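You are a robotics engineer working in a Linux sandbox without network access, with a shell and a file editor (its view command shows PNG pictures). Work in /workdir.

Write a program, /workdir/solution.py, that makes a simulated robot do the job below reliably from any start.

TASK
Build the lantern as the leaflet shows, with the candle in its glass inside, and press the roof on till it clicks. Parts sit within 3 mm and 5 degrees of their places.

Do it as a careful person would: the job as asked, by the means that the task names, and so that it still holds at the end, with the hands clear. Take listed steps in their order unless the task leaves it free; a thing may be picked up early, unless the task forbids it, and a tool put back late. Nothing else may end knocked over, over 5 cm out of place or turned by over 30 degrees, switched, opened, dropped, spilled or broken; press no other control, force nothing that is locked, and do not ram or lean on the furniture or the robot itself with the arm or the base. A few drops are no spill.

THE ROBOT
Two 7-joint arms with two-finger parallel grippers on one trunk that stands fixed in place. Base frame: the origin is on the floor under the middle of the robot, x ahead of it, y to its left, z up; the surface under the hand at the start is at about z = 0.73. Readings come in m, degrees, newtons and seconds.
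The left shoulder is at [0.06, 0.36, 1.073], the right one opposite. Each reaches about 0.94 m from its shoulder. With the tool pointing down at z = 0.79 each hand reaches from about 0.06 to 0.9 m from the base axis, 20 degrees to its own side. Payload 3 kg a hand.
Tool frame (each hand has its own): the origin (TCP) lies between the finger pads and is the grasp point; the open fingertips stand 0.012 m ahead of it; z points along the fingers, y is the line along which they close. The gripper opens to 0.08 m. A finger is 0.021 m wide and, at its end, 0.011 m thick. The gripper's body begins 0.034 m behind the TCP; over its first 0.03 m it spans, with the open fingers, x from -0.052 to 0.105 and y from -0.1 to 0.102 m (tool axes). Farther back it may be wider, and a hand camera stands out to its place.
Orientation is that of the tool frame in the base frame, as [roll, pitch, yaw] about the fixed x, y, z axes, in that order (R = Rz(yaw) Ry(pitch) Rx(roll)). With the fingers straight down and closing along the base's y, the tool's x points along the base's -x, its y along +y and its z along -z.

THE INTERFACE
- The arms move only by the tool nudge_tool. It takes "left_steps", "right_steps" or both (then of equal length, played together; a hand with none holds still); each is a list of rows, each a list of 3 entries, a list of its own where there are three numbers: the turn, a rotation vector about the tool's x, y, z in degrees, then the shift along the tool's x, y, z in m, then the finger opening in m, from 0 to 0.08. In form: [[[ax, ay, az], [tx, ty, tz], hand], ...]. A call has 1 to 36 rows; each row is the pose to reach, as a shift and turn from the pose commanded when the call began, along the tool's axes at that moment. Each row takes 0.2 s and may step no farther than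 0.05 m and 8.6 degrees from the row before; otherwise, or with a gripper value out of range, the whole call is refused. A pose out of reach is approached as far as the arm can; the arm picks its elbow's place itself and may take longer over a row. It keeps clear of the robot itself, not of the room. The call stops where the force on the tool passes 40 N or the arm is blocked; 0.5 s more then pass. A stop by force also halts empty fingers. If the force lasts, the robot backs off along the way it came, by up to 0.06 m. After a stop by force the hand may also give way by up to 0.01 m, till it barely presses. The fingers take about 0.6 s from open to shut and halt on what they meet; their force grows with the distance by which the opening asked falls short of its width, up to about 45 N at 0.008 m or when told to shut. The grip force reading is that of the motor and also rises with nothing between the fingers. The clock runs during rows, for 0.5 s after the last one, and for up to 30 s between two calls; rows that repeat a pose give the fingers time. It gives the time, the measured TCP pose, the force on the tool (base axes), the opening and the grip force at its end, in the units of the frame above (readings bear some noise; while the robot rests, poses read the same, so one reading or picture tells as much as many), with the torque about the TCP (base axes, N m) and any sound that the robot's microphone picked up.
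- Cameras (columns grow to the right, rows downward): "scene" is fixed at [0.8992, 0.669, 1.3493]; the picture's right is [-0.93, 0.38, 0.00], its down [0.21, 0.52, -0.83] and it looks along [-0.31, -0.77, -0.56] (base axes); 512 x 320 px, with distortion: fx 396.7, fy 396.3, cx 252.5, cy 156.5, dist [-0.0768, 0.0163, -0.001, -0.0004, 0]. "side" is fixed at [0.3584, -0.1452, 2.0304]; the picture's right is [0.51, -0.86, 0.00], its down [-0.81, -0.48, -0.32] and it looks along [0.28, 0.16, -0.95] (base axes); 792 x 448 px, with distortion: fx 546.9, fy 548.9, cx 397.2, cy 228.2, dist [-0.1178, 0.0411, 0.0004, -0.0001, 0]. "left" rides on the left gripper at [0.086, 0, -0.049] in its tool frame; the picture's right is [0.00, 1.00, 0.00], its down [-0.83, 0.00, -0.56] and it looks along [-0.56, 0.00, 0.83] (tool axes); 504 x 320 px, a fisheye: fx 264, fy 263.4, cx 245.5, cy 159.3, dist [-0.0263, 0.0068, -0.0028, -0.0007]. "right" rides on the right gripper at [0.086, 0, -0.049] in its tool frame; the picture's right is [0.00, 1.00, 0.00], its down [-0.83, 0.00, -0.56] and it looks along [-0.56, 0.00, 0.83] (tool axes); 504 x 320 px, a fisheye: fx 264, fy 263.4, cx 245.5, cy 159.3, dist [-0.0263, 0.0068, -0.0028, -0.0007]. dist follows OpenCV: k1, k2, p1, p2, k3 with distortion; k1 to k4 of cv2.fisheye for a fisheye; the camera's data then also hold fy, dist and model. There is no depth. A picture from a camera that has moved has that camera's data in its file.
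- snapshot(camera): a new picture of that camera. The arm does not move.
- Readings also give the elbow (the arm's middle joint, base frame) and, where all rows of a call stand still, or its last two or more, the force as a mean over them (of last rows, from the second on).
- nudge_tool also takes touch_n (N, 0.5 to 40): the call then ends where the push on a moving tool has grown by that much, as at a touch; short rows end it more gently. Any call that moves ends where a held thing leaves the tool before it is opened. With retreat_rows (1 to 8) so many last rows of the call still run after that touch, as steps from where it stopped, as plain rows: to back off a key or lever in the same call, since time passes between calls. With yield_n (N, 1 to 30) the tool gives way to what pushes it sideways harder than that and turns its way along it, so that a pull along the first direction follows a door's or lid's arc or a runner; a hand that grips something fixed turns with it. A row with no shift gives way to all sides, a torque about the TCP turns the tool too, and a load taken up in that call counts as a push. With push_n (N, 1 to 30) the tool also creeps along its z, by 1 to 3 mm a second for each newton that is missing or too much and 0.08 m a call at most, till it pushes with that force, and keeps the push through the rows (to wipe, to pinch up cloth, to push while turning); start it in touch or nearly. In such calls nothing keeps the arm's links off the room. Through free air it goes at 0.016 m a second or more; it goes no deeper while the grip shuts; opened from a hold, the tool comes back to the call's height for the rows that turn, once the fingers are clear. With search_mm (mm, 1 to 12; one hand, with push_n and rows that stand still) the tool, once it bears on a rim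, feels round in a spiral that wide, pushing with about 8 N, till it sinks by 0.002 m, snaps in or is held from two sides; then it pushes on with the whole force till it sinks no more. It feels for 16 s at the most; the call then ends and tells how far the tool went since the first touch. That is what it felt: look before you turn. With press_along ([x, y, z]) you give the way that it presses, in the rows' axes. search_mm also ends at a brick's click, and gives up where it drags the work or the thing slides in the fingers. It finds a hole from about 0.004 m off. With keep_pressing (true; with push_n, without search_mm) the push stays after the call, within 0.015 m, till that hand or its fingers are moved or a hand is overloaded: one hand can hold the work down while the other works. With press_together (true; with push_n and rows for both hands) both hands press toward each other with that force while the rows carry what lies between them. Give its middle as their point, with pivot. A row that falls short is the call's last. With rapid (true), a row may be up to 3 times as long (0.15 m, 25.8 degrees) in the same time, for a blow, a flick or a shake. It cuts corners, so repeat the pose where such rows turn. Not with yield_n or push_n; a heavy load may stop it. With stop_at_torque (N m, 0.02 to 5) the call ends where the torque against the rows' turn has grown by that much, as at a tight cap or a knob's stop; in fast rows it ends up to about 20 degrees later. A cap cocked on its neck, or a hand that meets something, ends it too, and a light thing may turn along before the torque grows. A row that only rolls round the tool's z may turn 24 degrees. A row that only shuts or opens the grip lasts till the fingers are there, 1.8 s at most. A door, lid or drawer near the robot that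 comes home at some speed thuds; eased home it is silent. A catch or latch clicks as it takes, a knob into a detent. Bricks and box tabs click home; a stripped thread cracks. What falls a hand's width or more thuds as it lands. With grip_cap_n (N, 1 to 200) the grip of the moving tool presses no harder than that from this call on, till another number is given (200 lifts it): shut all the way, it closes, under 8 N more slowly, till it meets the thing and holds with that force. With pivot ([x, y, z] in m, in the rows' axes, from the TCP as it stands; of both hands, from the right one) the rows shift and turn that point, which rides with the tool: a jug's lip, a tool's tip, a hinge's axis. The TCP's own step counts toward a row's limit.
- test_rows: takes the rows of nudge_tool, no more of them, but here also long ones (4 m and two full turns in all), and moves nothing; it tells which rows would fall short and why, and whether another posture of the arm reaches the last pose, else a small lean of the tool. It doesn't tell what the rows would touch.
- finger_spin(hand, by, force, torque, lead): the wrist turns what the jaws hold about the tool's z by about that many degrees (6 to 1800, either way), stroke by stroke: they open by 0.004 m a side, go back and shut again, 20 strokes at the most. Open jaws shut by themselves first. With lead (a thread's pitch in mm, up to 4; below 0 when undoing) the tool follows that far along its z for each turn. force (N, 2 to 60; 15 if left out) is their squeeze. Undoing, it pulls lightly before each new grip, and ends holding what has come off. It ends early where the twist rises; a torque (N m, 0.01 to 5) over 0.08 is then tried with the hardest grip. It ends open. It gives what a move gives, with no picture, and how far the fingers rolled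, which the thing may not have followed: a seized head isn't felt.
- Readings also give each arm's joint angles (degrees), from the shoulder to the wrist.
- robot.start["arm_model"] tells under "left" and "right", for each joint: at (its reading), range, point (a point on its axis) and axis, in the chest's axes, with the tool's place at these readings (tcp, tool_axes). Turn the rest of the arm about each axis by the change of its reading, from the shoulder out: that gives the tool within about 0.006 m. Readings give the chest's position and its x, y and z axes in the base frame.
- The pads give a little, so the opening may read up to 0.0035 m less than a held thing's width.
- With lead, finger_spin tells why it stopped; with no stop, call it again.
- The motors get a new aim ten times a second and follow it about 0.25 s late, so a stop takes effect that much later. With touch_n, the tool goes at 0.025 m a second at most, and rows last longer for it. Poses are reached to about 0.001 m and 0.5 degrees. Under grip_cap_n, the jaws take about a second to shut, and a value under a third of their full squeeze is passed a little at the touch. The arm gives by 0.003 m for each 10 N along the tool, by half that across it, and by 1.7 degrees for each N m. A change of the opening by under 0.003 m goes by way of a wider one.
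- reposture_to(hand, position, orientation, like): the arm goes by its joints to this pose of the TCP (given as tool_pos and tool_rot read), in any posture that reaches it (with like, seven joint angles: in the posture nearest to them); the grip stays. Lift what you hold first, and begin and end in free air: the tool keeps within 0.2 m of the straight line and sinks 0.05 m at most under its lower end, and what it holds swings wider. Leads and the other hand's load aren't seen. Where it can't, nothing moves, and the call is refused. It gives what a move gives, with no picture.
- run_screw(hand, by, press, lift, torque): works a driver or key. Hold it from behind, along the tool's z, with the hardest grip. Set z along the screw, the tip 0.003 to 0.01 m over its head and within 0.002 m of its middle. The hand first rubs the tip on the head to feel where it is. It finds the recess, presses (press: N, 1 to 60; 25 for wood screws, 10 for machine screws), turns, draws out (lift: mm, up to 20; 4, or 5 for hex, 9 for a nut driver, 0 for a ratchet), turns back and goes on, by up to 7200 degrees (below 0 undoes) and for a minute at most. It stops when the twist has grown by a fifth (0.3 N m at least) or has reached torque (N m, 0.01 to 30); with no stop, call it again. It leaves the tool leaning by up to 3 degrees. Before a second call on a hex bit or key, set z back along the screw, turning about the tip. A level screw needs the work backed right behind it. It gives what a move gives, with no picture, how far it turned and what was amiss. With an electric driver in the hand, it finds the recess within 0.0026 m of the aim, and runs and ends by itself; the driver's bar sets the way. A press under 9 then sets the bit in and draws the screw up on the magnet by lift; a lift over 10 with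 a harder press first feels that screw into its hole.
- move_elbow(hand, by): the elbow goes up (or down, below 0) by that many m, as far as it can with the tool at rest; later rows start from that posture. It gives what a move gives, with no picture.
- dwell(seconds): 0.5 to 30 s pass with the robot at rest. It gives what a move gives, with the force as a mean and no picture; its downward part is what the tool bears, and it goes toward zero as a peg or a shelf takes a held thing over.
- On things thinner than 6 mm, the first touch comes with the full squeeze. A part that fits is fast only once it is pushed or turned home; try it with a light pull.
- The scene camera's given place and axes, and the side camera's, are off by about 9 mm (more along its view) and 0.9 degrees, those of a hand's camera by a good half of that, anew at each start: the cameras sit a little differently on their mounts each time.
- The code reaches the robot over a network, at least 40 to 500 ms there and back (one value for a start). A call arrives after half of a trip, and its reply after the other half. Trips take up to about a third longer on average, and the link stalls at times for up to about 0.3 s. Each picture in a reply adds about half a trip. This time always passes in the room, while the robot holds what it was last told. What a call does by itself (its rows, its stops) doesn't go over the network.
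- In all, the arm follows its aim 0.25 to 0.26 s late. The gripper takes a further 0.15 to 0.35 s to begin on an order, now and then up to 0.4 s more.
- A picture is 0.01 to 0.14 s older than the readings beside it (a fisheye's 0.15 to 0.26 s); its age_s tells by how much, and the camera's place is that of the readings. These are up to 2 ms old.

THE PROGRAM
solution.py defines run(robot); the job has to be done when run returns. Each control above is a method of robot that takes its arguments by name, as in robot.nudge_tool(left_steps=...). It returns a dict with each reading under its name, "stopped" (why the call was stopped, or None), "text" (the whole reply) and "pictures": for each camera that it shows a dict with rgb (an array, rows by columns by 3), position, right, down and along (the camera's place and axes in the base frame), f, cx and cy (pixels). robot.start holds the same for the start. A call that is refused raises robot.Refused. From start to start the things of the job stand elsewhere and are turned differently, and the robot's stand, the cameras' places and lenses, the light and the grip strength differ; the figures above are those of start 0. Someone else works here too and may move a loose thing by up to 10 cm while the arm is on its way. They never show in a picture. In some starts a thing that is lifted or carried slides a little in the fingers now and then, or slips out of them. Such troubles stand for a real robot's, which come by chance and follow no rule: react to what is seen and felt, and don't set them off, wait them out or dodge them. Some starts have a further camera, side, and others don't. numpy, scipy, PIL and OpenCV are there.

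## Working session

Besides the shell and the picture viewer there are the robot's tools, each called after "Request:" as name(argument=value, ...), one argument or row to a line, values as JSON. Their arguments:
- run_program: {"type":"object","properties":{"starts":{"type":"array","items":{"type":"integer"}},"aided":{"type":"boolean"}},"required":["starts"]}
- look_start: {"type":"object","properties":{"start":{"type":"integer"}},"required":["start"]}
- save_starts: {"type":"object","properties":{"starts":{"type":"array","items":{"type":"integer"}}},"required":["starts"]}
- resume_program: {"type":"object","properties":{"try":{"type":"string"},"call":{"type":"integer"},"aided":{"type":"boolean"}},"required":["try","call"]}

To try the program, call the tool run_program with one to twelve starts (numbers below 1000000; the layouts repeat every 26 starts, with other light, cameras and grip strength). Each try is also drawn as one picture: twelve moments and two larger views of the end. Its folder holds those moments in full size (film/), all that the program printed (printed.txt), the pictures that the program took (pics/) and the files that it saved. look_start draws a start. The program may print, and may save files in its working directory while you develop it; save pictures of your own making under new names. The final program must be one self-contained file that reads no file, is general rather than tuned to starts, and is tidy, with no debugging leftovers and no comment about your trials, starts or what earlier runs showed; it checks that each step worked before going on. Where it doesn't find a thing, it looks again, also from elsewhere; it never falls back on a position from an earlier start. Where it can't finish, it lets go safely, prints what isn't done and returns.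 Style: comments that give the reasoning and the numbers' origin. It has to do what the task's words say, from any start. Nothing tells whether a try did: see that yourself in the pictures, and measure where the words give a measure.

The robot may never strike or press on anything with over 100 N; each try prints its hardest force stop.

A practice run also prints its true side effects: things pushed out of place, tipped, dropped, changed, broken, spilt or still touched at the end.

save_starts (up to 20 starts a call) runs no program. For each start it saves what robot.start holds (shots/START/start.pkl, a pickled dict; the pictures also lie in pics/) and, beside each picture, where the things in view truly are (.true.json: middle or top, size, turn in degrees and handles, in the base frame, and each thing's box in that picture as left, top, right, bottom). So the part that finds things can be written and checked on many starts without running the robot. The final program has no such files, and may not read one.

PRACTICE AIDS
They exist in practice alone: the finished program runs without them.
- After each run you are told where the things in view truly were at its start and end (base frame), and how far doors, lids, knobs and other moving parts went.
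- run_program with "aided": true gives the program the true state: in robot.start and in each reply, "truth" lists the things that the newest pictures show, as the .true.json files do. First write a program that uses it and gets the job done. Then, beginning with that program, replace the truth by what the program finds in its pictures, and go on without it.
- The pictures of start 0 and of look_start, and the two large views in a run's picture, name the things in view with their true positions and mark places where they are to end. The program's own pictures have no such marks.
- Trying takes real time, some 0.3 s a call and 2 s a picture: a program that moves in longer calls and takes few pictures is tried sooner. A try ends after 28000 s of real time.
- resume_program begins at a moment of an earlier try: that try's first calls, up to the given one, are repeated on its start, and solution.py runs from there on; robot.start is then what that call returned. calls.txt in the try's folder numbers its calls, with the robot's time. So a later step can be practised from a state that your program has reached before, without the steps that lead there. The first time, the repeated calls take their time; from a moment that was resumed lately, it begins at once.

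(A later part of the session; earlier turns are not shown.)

```bash
cd /workdir; cat > tl.py <<'E'
import json,pickle,glob
for s in range(26):
    th={}
    for f in glob.glob(f'shots/{s}/pics/*.true.json'):
        for t in json.load(open(f))['things']:
            th[(t['name'],tuple(t['centre']))]=t
    d=pickle.load(open(f'shots/{s}/start.pkl','rb'))
    print('---',s,list(d['pictures']),d['left_tool_pos'],d['right_tool_pos'],d['chest position'],d['left_tool_rot'])
    for k in sorted(th): 
        t=th[k];print('  ',t['name'],t['centre'],t['size'],t['yaw'],t['tilt'],t['foot_top_z'],{a:b for a,b in t.items() if a not in('name','centre','size','yaw','tilt','foot_top_z','box')} or '')
E
python3 tl.py
```

```text
--- 0 ['scene', 'right', 'left', 'side'] [0.6253, 0.2918, 1.1013] [0.6085, -0.1893, 1.0722] [-0.0001, -0.0, 1.073] [-180.0, 0.0, -180.0]
   amber votive glass [0.796, 0.071, 0.759] [0.044, 0.044, 0.04] -148.0 0 [0.739, 0.779] 
   lantern board [0.735, -0.02, 0.743] [0.7, 0.31, 0.027] -90.0 0 [0.73, 0.757] 
   lantern frame [0.68, -0.02, 0.79] [0.104, 0.104, 0.102] -90.0 0 [0.739, 0.841] 
   lantern pane [0.715, 0.117, 0.783] [0.071, 0.003, 0.089] 0.0 2 [0.739, 0.828] 
   lantern pane [0.715, 0.167, 0.783] [0.071, 0.003, 0.089] 0.0 2 [0.739, 0.828] 
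   lantern pane [0.715, 0.217, 0.783] [0.071, 0.003, 0.089] 0.0 2 [0.739, 0.828] 
   lantern pane [0.715, 0.267, 0.783] [0.071, 0.003, 0.089] 0.0 2 [0.739, 0.828] 
   lantern roof [0.827, -0.123, 0.77] [0.104, 0.104, 0.062] -173.0 0 [0.739, 0.801] 
   striped votive candle [0.611, -0.236, 0.77] [0.034, 0.034, 0.061] 78.0 0 [0.739, 0.8] 
--- 1 ['scene', 'right', 'left', 'side'] [0.5396, 0.2998, 1.0729] [0.6179, -0.1592, 1.0853] [0.0, -0.0001, 1.073] [-180.0, 0.0, -180.0]
   amber votive glass [0.7, -0.199, 0.759] [0.044, 0.044, 0.04] 40.0 0 [0.739, 0.779] 
   lantern board [0.785, 0.03, 0.743] [0.7, 0.31, 0.027] -90.0 0 [0.73, 0.757] 
   lantern frame [0.73, 0.03, 0.79] [0.104, 0.104, 0.102] -90.0 0 [0.739, 0.841] 
   lantern pane [0.765, 0.167, 0.783] [0.071, 0.003, 0.089] 0.0 2 [0.739, 0.828] 
   lantern pane [0.765, 0.217, 0.783] [0.071, 0.003, 0.089] 0.0 2 [0.739, 0.828] 
   lantern pane [0.765, 0.267, 0.783] [0.071, 0.003, 0.089] 0.0 2 [0.739, 0.828] 
   lantern pane [0.765, 0.317, 0.783] [0.071, 0.003, 0.089] 0.0 2 [0.739, 0.828] 
   lantern roof [0.819, -0.21, 0.77] [0.104, 0.104, 0.062] 136.0 0 [0.739, 0.801] 
   striped votive candle [0.832, 0.007, 0.77] [0.034, 0.034, 0.061] -44.0 0 [0.739, 0.8] 
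--- 2 ['scene', 'right', 'left', 'side'] [0.6311, 0.2558, 1.0276] [0.515, -0.1817, 0.9952] [0.0, 0.0001, 1.0729] [-180.0, 0.0, -180.0]
   amber votive glass [0.809, -0.023, 0.759] [0.044, 0.044, 0.04] 24.0 0 [0.739, 0.779] 
   lantern board [0.735, -0.02, 0.743] [0.7, 0.31, 0.027] -90.0 0 [0.73, 0.757] 
   lantern frame [0.68, -0.02, 0.79] [0.104, 0.104, 0.102] -90.0 0 [0.739, 0.841] 
   lantern pane [0.715, 0.117, 0.783] [0.071, 0.003, 0.089] 0.0 2 [0.739, 0.828] 
   lantern pane [0.715, 0.167, 0.783] [0.071, 0.003, 0.089] 0.0 2 [0.739, 0.828] 
   lantern pane [0.715, 0.217, 0.783] [0.071, 0.003, 0.089] 0.0 2 [0.739, 0.828] 
   lantern pane [0.715, 0.267, 0.783] [0.071, 0.003, 0.089] 0.0 2 [0.739, 0.828] 
   lantern roof [0.789, -0.224, 0.77] [0.104, 0.104, 0.062] -144.0 0 [0.739, 0.801] 
   striped votive candle [0.642, -0.151, 0.77] [0.034, 0.034, 0.061] -64.0 0 [0.739, 0.8] 
--- 3 ['scene', 'right', 'left', 'side'] [0.5121, 0.1851, 1.0203] [0.6109, -0.2003, 1.0761] [0.0001, 0.0001, 1.0731] [-180.0, 0.0, -180.0]
   amber votive glass [0.592, -0.158, 0.759] [0.044, 0.044, 0.04] -54.0 0 [0.739, 0.779] 
   lantern board [0.735, -0.02, 0.743] [0.7, 0.31, 0.027] -90.0 0 [0.73, 0.757] 
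   lantern frame [0.68, -0.02, 0.79] [0.104, 0.104, 0.102] -90.0 0 [0.739, 0.841] 
   lantern pane [0.715, 0.117, 0.783] [0.071, 0.003, 0.089] 0.0 2 [0.739, 0.828] 
   lantern pane [0.715, 0.167, 0.783] [0.071, 0.003, 0.089] 0.0 2 [0.739, 0.828] 
   lantern pane [0.715, 0.217, 0.783] [0.071, 0.003, 0.089] 0.0 2 [0.739, 0.828] 
   lantern pane [0.715, 0.267, 0.783] [0.071, 0.003, 0.089] 0.0 2 [0.739, 0.828] 
   lantern roof [0.728, -0.258, 0.77] [0.104, 0.104, 0.062] -112.0 0 [0.739, 0.801] 
   striped votive candle [0.794, -0.093, 0.77] [0.034, 0.034, 0.061] 70.0 0 [0.739, 0.8] 
--- 4 ['scene', 'right', 'left', 'side'] [0.5627, 0.1875, 1.0217] [0.5083, -0.2569, 1.0316] [-0.0002, -0.0, 1.0729] [180.0, 0.0, -180.0]
   amber votive glass [0.721, -0.271, 0.759] [0.044, 0.044, 0.04] -109.0 0 [0.739, 0.779] 
   lantern board [0.785, -0.07, 0.743] [0.7, 0.31, 0.027] -90.0 0 [0.73, 0.757] 
   lantern frame [0.73, -0.07, 0.79] [0.104, 0.104, 0.102] -90.0 0 [0.739, 0.841] 
   lantern pane [0.765, 0.067, 0.783] [0.071, 0.003, 0.089] 0.0 2 [0.739, 0.828] 
   lantern pane [0.765, 0.117, 0.783] [0.071, 0.003, 0.089] 0.0 2 [0.739, 0.828] 
   lantern pane [0.765, 0.167, 0.783] [0.071, 0.003, 0.089] 0.0 2 [0.739, 0.828] 
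   lantern pane [0.765, 0.217, 0.783] [0.071, 0.003, 0.089] 0.0 2 [0.739, 0.828] 
   lantern roof [0.854, -0.294, 0.77] [0.104, 0.104, 0.062] 149.0 0 [0.739, 0.801] 
   striped votive candle [0.647, -0.31, 0.77] [0.034, 0.034, 0.061] -146.0 0 [0.739, 0.8] 
--- 5 ['scene', 'right', 'left', 'side'] [0.4503, 0.2622, 1.0034] [0.6601, -0.1936, 1.0202] [-0.0, 0.0, 1.0729] [180.0, 0.0, 180.0]
   amber votive glass [0.637, -0.32, 0.759] [0.044, 0.044, 0.04] 177.0 0 [0.739, 0.779] 
   lantern board [0.735, -0.02, 0.743] [0.7, 0.31, 0.027] -90.0 0 [0.73, 0.757] 
   lantern frame [0.68, -0.02, 0.79] [0.104, 0.104, 0.102] -90.0 0 [0.739, 0.841] 
   lantern leaflet [1.032, -0.034, 0.863] [0.42, 0.193, 0.265] -90.0 0 [0.73, 0.995] 
   lantern pane [0.715, 0.117, 0.783] [0.071, 0.003, 0.089] 0.0 2 [0.739, 0.828] 
   lantern pane [0.715, 0.167, 0.783] [0.071, 0.003, 0.089] 0.0 2 [0.739, 0.828] 
   lantern pane [0.715, 0.217, 0.783] [0.071, 0.003, 0.089] 0.0 2 [0.739, 0.828] 
   lantern pane [0.715, 0.267, 0.783] [0.071, 0.003, 0.089] 0.0 2 [0.739, 0.828] 
   lantern roof [0.823, 0.003, 0.77] [0.104, 0.104, 0.062] 96.0 0 [0.739, 0.801] 
   striped votive candle [0.845, -0.25, 0.77] [0.034, 0.034, 0.061] -1.0 0 [0.739, 0.8] 
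--- 6 ['scene', 'right', 'left', 'side'] [0.5279, 0.1978, 1.0013] [0.5325, -0.1715, 1.0026] [0.0001, 0.0001, 1.0729] [180.0, 0.0, 180.0]
   amber votive glass [0.834, -0.022, 0.759] [0.044, 0.044, 0.04] 84.0 0 [0.739, 0.779] 
   lantern board [0.735, -0.07, 0.743] [0.7, 0.31, 0.027] -90.0 0 [0.73, 0.757] 
   lantern frame [0.68, -0.07, 0.79] [0.104, 0.104, 0.102] -90.0 0 [0.739, 0.841] 
   lantern pane [0.715, 0.067, 0.783] [0.071, 0.003, 0.089] 0.0 2 [0.739, 0.828] 
   lantern pane [0.715, 0.117, 0.783] [0.071, 0.003, 0.089] 0.0 2 [0.739, 0.828] 
   lantern pane [0.715, 0.167, 0.783] [0.071, 0.003, 0.089] 0.0 2 [0.739, 0.828] 
   lantern pane [0.715, 0.217, 0.783] [0.071, 0.003, 0.089] 0.0 2 [0.739, 0.828] 
   lantern roof [0.751, -0.224, 0.77] [0.104, 0.104, 0.062] 104.0 0 [0.739, 0.801] 
   striped votive candle [0.627, -0.335, 0.77] [0.034, 0.034, 0.061] -144.0 0 [0.739, 0.8] 
--- 7 ['scene', 'right', 'left', 'side'] [0.4608, 0.2498, 1.093] [0.654, -0.1647, 1.0234] [-0.0001, -0.0001, 1.0731] [180.0, 0.0, 180.0]
   amber votive glass [0.651, -0.226, 0.759] [0.044, 0.044, 0.04] 146.0 0 [0.739, 0.779] 
   lantern board [0.735, 0.03, 0.743] [0.7, 0.31, 0.027] -90.0 0 [0.73, 0.757] 
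   lantern frame [0.68, 0.03, 0.79] [0.104, 0.104, 0.102] -90.0 0 [0.739, 0.841] 
   lantern pane [0.715, 0.167, 0.783] [0.071, 0.003, 0.089] 0.0 2 [0.739, 0.828] 
   lantern pane [0.715, 0.217, 0.783] [0.071, 0.003, 0.089] 0.0 2 [0.739, 0.828] 
   lantern pane [0.715, 0.267, 0.783] [0.071, 0.003, 0.089] 0.0 2 [0.739, 0.828] 
   lantern pane [0.715, 0.317, 0.783] [0.071, 0.003, 0.089] 0.0 2 [0.739, 0.828] 
   lantern roof [0.837, 0.002, 0.77] [0.104, 0.104, 0.062] -9.0 0 [0.739, 0.801] 
   striped votive candle [0.778, -0.196, 0.77] [0.034, 0.034, 0.061] 135.0 0 [0.739, 0.8] 
--- 8 ['scene', 'right', 'left', 'side'] [0.5671, 0.2198, 1.0721] [0.4903, -0.2, 1.0312] [-0.0001, 0.0, 1.073] [-180.0, 0.0, -180.0]
   amber votive glass [0.682, -0.337, 0.759] [0.044, 0.044, 0.04] -70.0 0 [0.739, 0.779] 
   lantern board [0.735, -0.02, 0.743] [0.7, 0.31, 0.027] -90.0 0 [0.73, 0.757] 
   lantern frame [0.68, -0.02, 0.79] [0.104, 0.104, 0.102] -90.0 0 [0.739, 0.841] 
   lantern pane [0.715, 0.117, 0.783] [0.071, 0.003, 0.089] 0.0 2 [0.739, 0.828] 
   lantern pane [0.715, 0.167, 0.783] [0.071, 0.003, 0.089] 0.0 2 [0.739, 0.828] 
   lantern pane [0.715, 0.217, 0.783] [0.071, 0.003, 0.089] 0.0 2 [0.739, 0.828] 
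   lantern pane [0.715, 0.267, 0.783] [0.071, 0.003, 0.089] 0.0 2 [0.739, 0.828] 
   lantern roof [0.839, -0.204, 0.77] [0.104, 0.104, 0.062] -89.0 0 [0.739, 0.801] 
   striped votive candle [0.865, -0.047, 0.77] [0.034, 0.034, 0.061] -113.0 0 [0.739, 0.8] 
--- 9 ['scene', 'right', 'left', 'side'] [0.5661, 0.223, 1.0324] [0.51, -0.2696, 0.9947] [-0.0001, 0.0001, 1.0731] [-180.0, 0.0, -180.0]
   amber votive glass [0.85, -0.037, 0.759] [0.044, 0.044, 0.04] -53.0 0 [0.739, 0.779] 
   lantern board [0.735, -0.07, 0.743] [0.7, 0.31, 0.027] -90.0 0 [0.73, 0.757] 
   lantern frame [0.68, -0.07, 0.79] [0.104, 0.104, 0.102] -90.0 0 [0.739, 0.841] 
   lantern pane [0.715, 0.067, 0.783] [0.071, 0.003, 0.089] 0.0 2 [0.739, 0.828] 
   lantern pane [0.715, 0.117, 0.783] [0.071, 0.003, 0.089] 0.0 2 [0.739, 0.828] 
   lantern pane [0.715, 0.167, 0.783] [0.071, 0.003, 0.089] 0.0 2 [0.739, 0.828] 
   lantern pane [0.715, 0.217, 0.783] [0.071, 0.003, 0.089] 0.0 2 [0.739, 0.828] 
   lantern roof [0.754, -0.302, 0.77] [0.104, 0.104, 0.062] -112.0 0 [0.739, 0.801] 
   striped votive candle [0.595, -0.253, 0.77] [0.034, 0.034, 0.061] -7.0 0 [0.739, 0.8] 
--- 10 ['scene', 'right', 'left', 'side'] [0.6144, 0.255, 1.0495] [0.6014, -0.1764, 0.9955] [-0.0, 0.0001, 1.073] [-180.0, 0.0, 180.0]
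   amber votive glass [0.769, -0.098, 0.759] [0.044, 0.044, 0.04] 176.0 0 [0.739, 0.779] 
   lantern board [0.735, -0.02, 0.743] [0.7, 0.31, 0.027] -90.0 0 [0.73, 0.757] 
   lantern frame [0.68, -0.02, 0.79] [0.104, 0.104, 0.102] -90.0 0 [0.739, 0.841] 
   lantern pane [0.715, 0.117, 0.783] [0.071, 0.003, 0.089] 0.0 2 [0.739, 0.828] 
   lantern pane [0.715, 0.167, 0.783] [0.071, 0.003, 0.089] 0.0 2 [0.739, 0.828] 
   lantern pane [0.715, 0.217, 0.783] [0.071, 0.003, 0.089] 0.0 2 [0.739, 0.828] 
   lantern pane [0.715, 0.267, 0.783] [0.071, 0.003, 0.089] 0.0 2 [0.739, 0.828] 
   lantern roof [0.826, -0.261, 0.77] [0.104, 0.104, 0.062] -125.0 0 [0.739, 0.801] 
   striped votive candle [0.617, -0.246, 0.77] [0.034, 0.034, 0.061] 70.0 0 [0.739, 0.8] 
--- 11 ['scene', 'right', 'left', 'side'] [0.6006, 0.2651, 1.0685] [0.5466, -0.1726, 1.1002] [0.0001, 0.0, 1.0732] [-180.0, 0.0, -180.0]
   amber votive glass [0.597, -0.224, 0.759] [0.044, 0.044, 0.04] 49.0 0 [0.739, 0.779] 
   lantern board [0.735, -0.02, 0.743] [0.7, 0.31, 0.027] -90.0 0 [0.73, 0.757] 
   lantern frame [0.68, -0.02, 0.79] [0.104, 0.104, 0.102] -90.0 0 [0.739, 0.841] 
   lantern pane [0.715, 0.117, 0.783] [0.071, 0.003, 0.089] 0.0 2 [0.739, 0.828] 
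   lantern pane [0.715, 0.167, 0.783] [0.071, 0.003, 0.089] 0.0 2 [0.739, 0.828] 
   lantern pane [0.715, 0.217, 0.783] [0.071, 0.003, 0.089] 0.0 2 [0.739, 0.828] 
   lantern pane [0.715, 0.267, 0.783] [0.071, 0.003, 0.089] 0.0 2 [0.739, 0.828] 
   lantern roof [0.766, -0.249, 0.77] [0.104, 0.104, 0.062] 68.0 0 [0.739, 0.801] 
   striped votive candle [0.817, -0.076, 0.77] [0.034, 0.034, 0.061] 99.0 0 [0.739, 0.8] 
--- 12 ['scene', 'right', 'left', 'side'] [0.5848, 0.2412, 1.0473] [0.5969, -0.1993, 1.089] [0.0, -0.0001, 1.0731] [180.0, 0.0, -180.0]
   amber votive glass [0.695, -0.131, 0.759] [0.044, 0.044, 0.04] 139.0 0 [0.739, 0.779] 
   lantern board [0.735, -0.02, 0.743] [0.7, 0.31, 0.027] -90.0 0 [0.73, 0.757] 
   lantern frame [0.68, -0.02, 0.79] [0.104, 0.104, 0.102] -90.0 0 [0.739, 0.841] 
   lantern pane [0.715, 0.117, 0.783] [0.071, 0.003, 0.089] 0.0 2 [0.739, 0.828] 
   lantern pane [0.715, 0.167, 0.783] [0.071, 0.003, 0.089] 0.0 2 [0.739, 0.828] 
   lantern pane [0.715, 0.217, 0.783] [0.071, 0.003, 0.089] 0.0 2 [0.739, 0.828] 
   lantern pane [0.715, 0.267, 0.783] [0.071, 0.003, 0.089] 0.0 2 [0.739, 0.828] 
   lantern roof [0.803, -0.266, 0.77] [0.104, 0.104, 0.062] -110.0 0 [0.739, 0.801] 
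   striped votive candle [0.801, -0.089, 0.77] [0.034, 0.034, 0.061] -134.0 0 [0.739, 0.8] 
--- 13 ['scene', 'right', 'left', 'side'] [0.5951, 0.2655, 1.0209] [0.6484, -0.1745, 1.0766] [-0.0001, -0.0001, 1.073] [-180.0, 0.0, -180.0]
   amber votive glass [0.634, -0.218, 0.759] [0.044, 0.044, 0.04] 18.0 0 [0.739, 0.779] 
   lantern board [0.735, 0.03, 0.743] [0.7, 0.31, 0.027] -90.0 0 [0.73, 0.757] 
   lantern frame [0.68, 0.03, 0.79] [0.104, 0.104, 0.102] -90.0 0 [0.739, 0.841] 
   lantern pane [0.715, 0.167, 0.783] [0.071, 0.003, 0.089] 0.0 2 [0.739, 0.828] 
   lantern pane [0.715, 0.217, 0.783] [0.071, 0.003, 0.089] 0.0 2 [0.739, 0.828] 
   lantern pane [0.715, 0.267, 0.783] [0.071, 0.003, 0.089] 0.0 2 [0.739, 0.828] 
   lantern pane [0.715, 0.317, 0.783] [0.071, 0.003, 0.089] 0.0 2 [0.739, 0.828] 
   lantern roof [0.778, -0.254, 0.77] [0.104, 0.104, 0.062] -91.0 0 [0.739, 0.801] 
   striped votive candle [0.592, -0.028, 0.77] [0.034, 0.034, 0.061] -121.0 0 [0.739, 0.8] 
--- 14 ['scene', 'right', 'left', 'side'] [0.589, 0.1683, 1.053] [0.538, -0.2837, 1.0585] [-0.0001, -0.0003, 1.0729] [-180.0, 0.0, 180.0]
   amber votive glass [0.613, -0.382, 0.759] [0.044, 0.044, 0.04] 53.0 0 [0.739, 0.779] 
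   lantern board [0.735, -0.07, 0.743] [0.7, 0.31, 0.027] -90.0 0 [0.73, 0.757] 
   lantern frame [0.68, -0.07, 0.79] [0.104, 0.104, 0.102] -90.0 0 [0.739, 0.841] 
   lantern pane [0.715, 0.067, 0.783] [0.071, 0.003, 0.089] 0.0 2 [0.739, 0.828] 
   lantern pane [0.715, 0.117, 0.783] [0.071, 0.003, 0.089] 0.0 2 [0.739, 0.828] 
   lantern pane [0.715, 0.167, 0.783] [0.071, 0.003, 0.089] 0.0 2 [0.739, 0.828] 
   lantern pane [0.715, 0.217, 0.783] [0.071, 0.003, 0.089] 0.0 2 [0.739, 0.828] 
   lantern roof [0.802, -0.344, 0.77] [0.104, 0.104, 0.062] -147.0 0 [0.739, 0.801] 
   striped votive candle [0.841, -0.229, 0.77] [0.034, 0.034, 0.061] 109.0 0 [0.739, 0.8] 
--- 15 ['scene', 'right', 'left', 'side'] [0.4981, 0.1545, 1.035] [0.4834, -0.2495, 1.0849] [-0.0003, 0.0, 1.0731] [180.0, 0.0, -180.0]
   amber votive glass [0.681, -0.246, 0.759] [0.044, 0.044, 0.04] -45.0 0 [0.739, 0.779] 
   lantern board [0.735, -0.07, 0.743] [0.7, 0.31, 0.027] -90.0 0 [0.73, 0.757] 
   lantern frame [0.68, -0.07, 0.79] [0.104, 0.104, 0.102] -90.0 0 [0.739, 0.841] 
   lantern pane [0.715, 0.067, 0.783] [0.071, 0.003, 0.089] 0.0 2 [0.739, 0.828] 
   lantern pane [0.715, 0.117, 0.783] [0.071, 0.003, 0.089] 0.0 2 [0.739, 0.828] 
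   lantern pane [0.715, 0.167, 0.783] [0.071, 0.003, 0.089] 0.0 2 [0.739, 0.828] 
   lantern pane [0.715, 0.217, 0.783] [0.071, 0.003, 0.089] 0.0 2 [0.739, 0.828] 
   lantern roof [0.839, -0.311, 0.77] [0.104, 0.104, 0.062] -92.0 0 [0.739, 0.801] 
   striped votive candle [0.649, -0.358, 0.77] [0.034, 0.034, 0.061] -43.0 0 [0.739, 0.8] 
--- 16 ['scene', 'right', 'left', 'side'] [0.6391, 0.2514, 1.0873] [0.4817, -0.2003, 1.1012] [0.0001, 0.0002, 1.0731] [180.0, 0.0, 180.0]
   amber votive glass [0.784, 0.066, 0.759] [0.044, 0.044, 0.04] -173.0 0 [0.739, 0.779] 
   lantern board [0.735, -0.02, 0.743] [0.7, 0.31, 0.027] -90.0 0 [0.73, 0.757] 
   lantern frame [0.68, -0.02, 0.79] [0.104, 0.104, 0.102] -90.0 0 [0.739, 0.841] 
   lantern pane [0.715, 0.117, 0.783] [0.071, 0.003, 0.089] 0.0 2 [0.739, 0.828] 
   lantern pane [0.715, 0.167, 0.783] [0.071, 0.003, 0.089] 0.0 2 [0.739, 0.828] 
   lantern pane [0.715, 0.217, 0.783] [0.071, 0.003, 0.089] 0.0 2 [0.739, 0.828] 
   lantern pane [0.715, 0.267, 0.783] [0.071, 0.003, 0.089] 0.0 2 [0.739, 0.828] 
   lantern roof [0.824, -0.258, 0.77] [0.104, 0.104, 0.062] 9.0 0 [0.739, 0.801] 
   striped votive candle [0.748, -0.136, 0.77] [0.034, 0.034, 0.061] -110.0 0 [0.739, 0.8] 
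--- 17 ['scene', 'right', 'left', 'side'] [0.5666, 0.2912, 1.0943] [0.6106, -0.3083, 1.0567] [0.0002, 0.0001, 1.073] [-180.0, 0.0, 180.0]
   amber votive glass [0.812, -0.258, 0.759] [0.044, 0.044, 0.04] -131.0 0 [0.739, 0.779] 
   lantern frame [0.68, -0.02, 0.79] [0.104, 0.104, 0.102] -90.0 0 [0.739, 0.841] 
   lantern pane [0.715, 0.117, 0.783] [0.071, 0.003, 0.089] 0.0 2 [0.739, 0.828] 
   lantern pane [0.715, 0.167, 0.783] [0.071, 0.003, 0.089] 0.0 2 [0.739, 0.828] 
   lantern pane [0.715, 0.217, 0.783] [0.071, 0.003, 0.089] 0.0 2 [0.739, 0.828] 
   lantern pane [0.715, 0.267, 0.783] [0.071, 0.003, 0.089] 0.0 2 [0.739, 0.828] 
   lantern roof [0.819, -0.087, 0.77] [0.104, 0.104, 0.062] 174.0 0 [0.739, 0.801] 
   striped votive candle [0.659, -0.305, 0.77] [0.034, 0.034, 0.061] 141.0 0 [0.739, 0.8] 
--- 18 ['scene', 'right', 'left', 'side'] [0.4844, 0.3316, 1.0462] [0.4836, -0.041, 1.0336] [0.0001, 0.0001, 1.073] [180.0, 0.0, -180.0]
   amber votive glass [0.709, 0.182, 0.759] [0.044, 0.044, 0.04] 110.0 0 [0.739, 0.779] 
   lantern frame [0.78, 0.08, 0.79] [0.104, 0.104, 0.102] -90.0 0 [0.739, 0.841] 
   lantern pane [0.815, 0.217, 0.783] [0.071, 0.003, 0.089] 0.0 2 [0.739, 0.828] 
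   lantern pane [0.815, 0.267, 0.783] [0.071, 0.003, 0.089] 0.0 2 [0.739, 0.828] 
   lantern pane [0.815, 0.317, 0.783] [0.071, 0.003, 0.089] 0.0 2 [0.739, 0.828] 
   lantern pane [0.815, 0.367, 0.783] [0.071, 0.003, 0.089] 0.0 2 [0.739, 0.828] 
   lantern roof [0.857, -0.051, 0.77] [0.104, 0.104, 0.062] 79.0 0 [0.739, 0.801] 
   striped votive candle [0.76, -0.058, 0.77] [0.034, 0.034, 0.061] -116.0 0 [0.739, 0.8] 
--- 19 ['scene', 'right', 'left', 'side'] [0.656, 0.2419, 1.0962] [0.5709, -0.2484, 1.0764] [0.0001, 0.0001, 1.0731] [180.0, 0.0, 180.0]
   amber votive glass [0.617, -0.025, 0.756] [0.044, 0.044, 0.04] -78.0 19 [0.728, 0.783] 
   lantern frame [0.73, -0.07, 0.79] [0.104, 0.104, 0.102] -90.0 0 [0.739, 0.841] 
   lantern pane [0.765, 0.067, 0.783] [0.071, 0.003, 0.089] 0.0 2 [0.739, 0.828] 
   lantern pane [0.765, 0.117, 0.783] [0.071, 0.003, 0.089] 0.0 2 [0.739, 0.828] 
   lantern pane [0.765, 0.167, 0.783] [0.071, 0.003, 0.089] 0.0 2 [0.739, 0.828] 
   lantern pane [0.765, 0.217, 0.783] [0.071, 0.003, 0.089] 0.0 2 [0.739, 0.828] 
   lantern roof [0.879, -0.087, 0.77] [0.104, 0.104, 0.062] -77.0 0 [0.739, 0.801] 
   striped votive candle [0.638, -0.135, 0.77] [0.034, 0.034, 0.061] -144.0 0 [0.739, 0.8] 
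--- 20 ['scene', 'right', 'left', 'side'] [0.498, 0.2518, 1.0326] [0.5996, -0.2658, 1.1038] [-0.0001, -0.0, 1.0729] [-180.0, 0.0, -180.0]
   amber votive glass [0.588, -0.148, 0.759] [0.044, 0.044, 0.04] -21.0 0 [0.739, 0.779] 
   lantern board [0.735, -0.02, 0.743] [0.7, 0.31, 0.027] -90.0 0 [0.73, 0.757] 
   lantern frame [0.68, -0.02, 0.79] [0.104, 0.104, 0.102] -90.0 0 [0.739, 0.841] 
   lantern pane [0.715, 0.117, 0.783] [0.071, 0.003, 0.089] 0.0 2 [0.739, 0.828] 
   lantern pane [0.715, 0.167, 0.783] [0.071, 0.003, 0.089] 0.0 2 [0.739, 0.828] 
   lantern pane [0.715, 0.217, 0.783] [0.071, 0.003, 0.089] 0.0 2 [0.739, 0.828] 
   lantern pane [0.715, 0.267, 0.783] [0.071, 0.003, 0.089] 0.0 2 [0.739, 0.828] 
   lantern roof [0.773, -0.249, 0.77] [0.104, 0.104, 0.062] 2.0 0 [0.739, 0.801] 
   striped votive candle [0.656, -0.285, 0.77] [0.034, 0.034, 0.061] -152.0 0 [0.739, 0.8] 
--- 21 ['scene', 'right', 'left', 'side'] [0.3432, 0.6702, 1.0152] [0.6052, -0.1612, 1.0138] [-0.0001, -0.0, 1.073] [-180.0, 0.0, 180.0]
   amber votive glass [0.728, -0.067, 0.759] [0.044, 0.044, 0.04] -117.0 0 [0.739, 0.779] 
   lantern board [0.785, 0.03, 0.743] [0.7, 0.31, 0.027] -90.0 0 [0.73, 0.757] 
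   lantern frame [0.73, 0.03, 0.79] [0.104, 0.104, 0.102] -90.0 0 [0.739, 0.841] 
   lantern pane [0.765, 0.167, 0.783] [0.071, 0.003, 0.089] 0.0 2 [0.739, 0.828] 
   lantern pane [0.765, 0.217, 0.783] [0.071, 0.003, 0.089] 0.0 2 [0.739, 0.828] 
   lantern pane [0.765, 0.267, 0.783] [0.071, 0.003, 0.089] 0.0 2 [0.739, 0.828] 
   lantern pane [0.765, 0.317, 0.783] [0.071, 0.003, 0.089] 0.0 2 [0.739, 0.828] 
   lantern roof [0.826, -0.232, 0.77] [0.104, 0.104, 0.062] -74.0 0 [0.739, 0.801] 
   striped votive candle [0.725, -0.162, 0.77] [0.034, 0.034, 0.061] 18.0 0 [0.739, 0.8] 
--- 22 ['scene', 'right', 'left', 'side'] [0.5451, 0.3379, 1.0673] [0.601, -0.1755, 1.0231] [-0.0, -0.0001, 1.0731] [-180.0, 0.0, -180.0]
   amber votive glass [0.589, -0.03, 0.759] [0.044, 0.044, 0.04] 93.0 0 [0.739, 0.779] 
   lantern board [0.735, 0.08, 0.743] [0.7, 0.31, 0.027] -90.0 0 [0.73, 0.757] 
   lantern frame [0.68, 0.08, 0.79] [0.104, 0.104, 0.102] -90.0 0 [0.739, 0.841] 
   lantern pane [0.715, 0.217, 0.783] [0.071, 0.003, 0.089] 0.0 2 [0.739, 0.828] 
   lantern pane [0.715, 0.267, 0.783] [0.071, 0.003, 0.089] 0.0 2 [0.739, 0.828] 
   lantern pane [0.715, 0.317, 0.783] [0.071, 0.003, 0.089] 0.0 2 [0.739, 0.828] 
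   lantern pane [0.715, 0.367, 0.783] [0.071, 0.003, 0.089] 0.0 2 [0.739, 0.828] 
   lantern roof [0.722, -0.19, 0.77] [0.104, 0.104, 0.062] 0.0 0 [0.739, 0.801] 
   striped votive candle [0.783, 0.045, 0.77] [0.034, 0.034, 0.061] -27.0 0 [0.739, 0.8] 
--- 23 ['scene', 'right', 'left', 'side'] [0.5416, 0.299, 1.0317] [0.6436, -0.1832, 1.1036] [-0.0, -0.0001, 1.0732] [-180.0, 0.0, -180.0]
   amber votive glass [0.847, -0.048, 0.759] [0.044, 0.044, 0.04] 34.0 0 [0.739, 0.779] 
   lantern board [0.735, -0.02, 0.743] [0.7, 0.31, 0.027] -90.0 0 [0.73, 0.757] 
   lantern frame [0.68, -0.02, 0.79] [0.104, 0.104, 0.102] -90.0 0 [0.739, 0.841] 
   lantern pane [0.715, 0.117, 0.783] [0.071, 0.003, 0.089] 0.0 2 [0.739, 0.828] 
   lantern pane [0.715, 0.167, 0.783] [0.071, 0.003, 0.089] 0.0 2 [0.739, 0.828] 
   lantern pane [0.715, 0.217, 0.783] [0.071, 0.003, 0.089] 0.0 2 [0.739, 0.828] 
   lantern pane [0.715, 0.267, 0.783] [0.071, 0.003, 0.089] 0.0 2 [0.739, 0.828] 
   lantern roof [0.775, -0.168, 0.77] [0.104, 0.104, 0.062] 102.0 0 [0.739, 0.801] 
   striped votive candle [0.633, -0.289, 0.77] [0.034, 0.034, 0.061] 178.0 0 [0.739, 0.8] 
--- 24 ['scene', 'right', 'left', 'side'] [0.5564, 0.3086, 0.9984] [0.6131, -0.3223, 1.0388] [0.0, 0.0, 1.0729] [180.0, 0.0, 180.0]
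   amber votive glass [0.846, -0.009, 0.759] [0.044, 0.044, 0.04] -123.0 0 [0.739, 0.779] 
   lantern board [0.735, -0.07, 0.743] [0.7, 0.31, 0.027] -90.0 0 [0.73, 0.757] 
   lantern frame [0.68, -0.07, 0.79] [0.104, 0.104, 0.102] -90.0 0 [0.739, 0.841] 
   lantern pane [0.715, 0.067, 0.783] [0.071, 0.003, 0.089] 0.0 2 [0.739, 0.828] 
   lantern pane [0.715, 0.117, 0.783] [0.071, 0.003, 0.089] 0.0 2 [0.739, 0.828] 
   lantern pane [0.715, 0.167, 0.783] [0.071, 0.003, 0.089] 0.0 2 [0.739, 0.828] 
   lantern pane [0.715, 0.217, 0.783] [0.071, 0.003, 0.089] 0.0 2 [0.739, 0.828] 
   lantern roof [0.833, -0.271, 0.77] [0.104, 0.104, 0.062] 34.0 0 [0.739, 0.801] 
   striped votive candle [0.805, -0.162, 0.77] [0.034, 0.034, 0.061] -69.0 0 [0.739, 0.8] 
--- 25 ['scene', 'right', 'left', 'side'] [0.3438, 0.6691, 1.0174] [0.4834, -0.194, 1.0629] [0.0001, 0.0001, 1.0731] [-180.0, 0.0, -180.0]
   amber votive glass [0.592, -0.256, 0.759] [0.044, 0.044, 0.04] 135.0 0 [0.739, 0.779] 
   lantern frame [0.68, 0.03, 0.79] [0.104, 0.104, 0.102] -90.0 0 [0.739, 0.841] 
   lantern pane [0.715, 0.167, 0.783] [0.071, 0.003, 0.089] 0.0 2 [0.739, 0.828] 
   lantern pane [0.715, 0.217, 0.783] [0.071, 0.003, 0.089] 0.0 2 [0.739, 0.828] 
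   lantern pane [0.715, 0.267, 0.783] [0.071, 0.003, 0.089] 0.0 2 [0.739, 0.828] 
   lantern pane [0.715, 0.317, 0.783] [0.071, 0.003, 0.089] 0.0 2 [0.739, 0.828] 
   lantern roof [0.823, -0.073, 0.77] [0.104, 0.104, 0.062] 150.0 0 [0.739, 0.801] 
   striped votive candle [0.773, -0.25, 0.77] [0.034, 0.034, 0.061] -179.0 0 [0.739, 0.8] 
```

```bash
cd /workdir; mkdir -p v; python3 -c "
import cv2,numpy as np,os
for c in ['scene','right','left','side']:
  for g in range(3):
    ims=[]
    for s in range(g*9,min(26,g*9+9)):
        f=f'shots/{s}/pics/000_{c}.png'
        im=cv2.imread(f) if os.path.exists(f) else np.zeros((320,512,3),np.uint8)
        im=cv2.resize(im,(640,400)); cv2.putText(im,str(s),(5,25),0,1,(0,255,255),2); ims.append(im)
    while len(ims)<9: ims.append(np.zeros_like(ims[0]))
    cv2.imwrite(f'v/all_{c}_{g}.png',np.vstack([np.hstack(ims[i*3:i*3+3]) for i in range(3)]))
"
```

```text
(no output)
```

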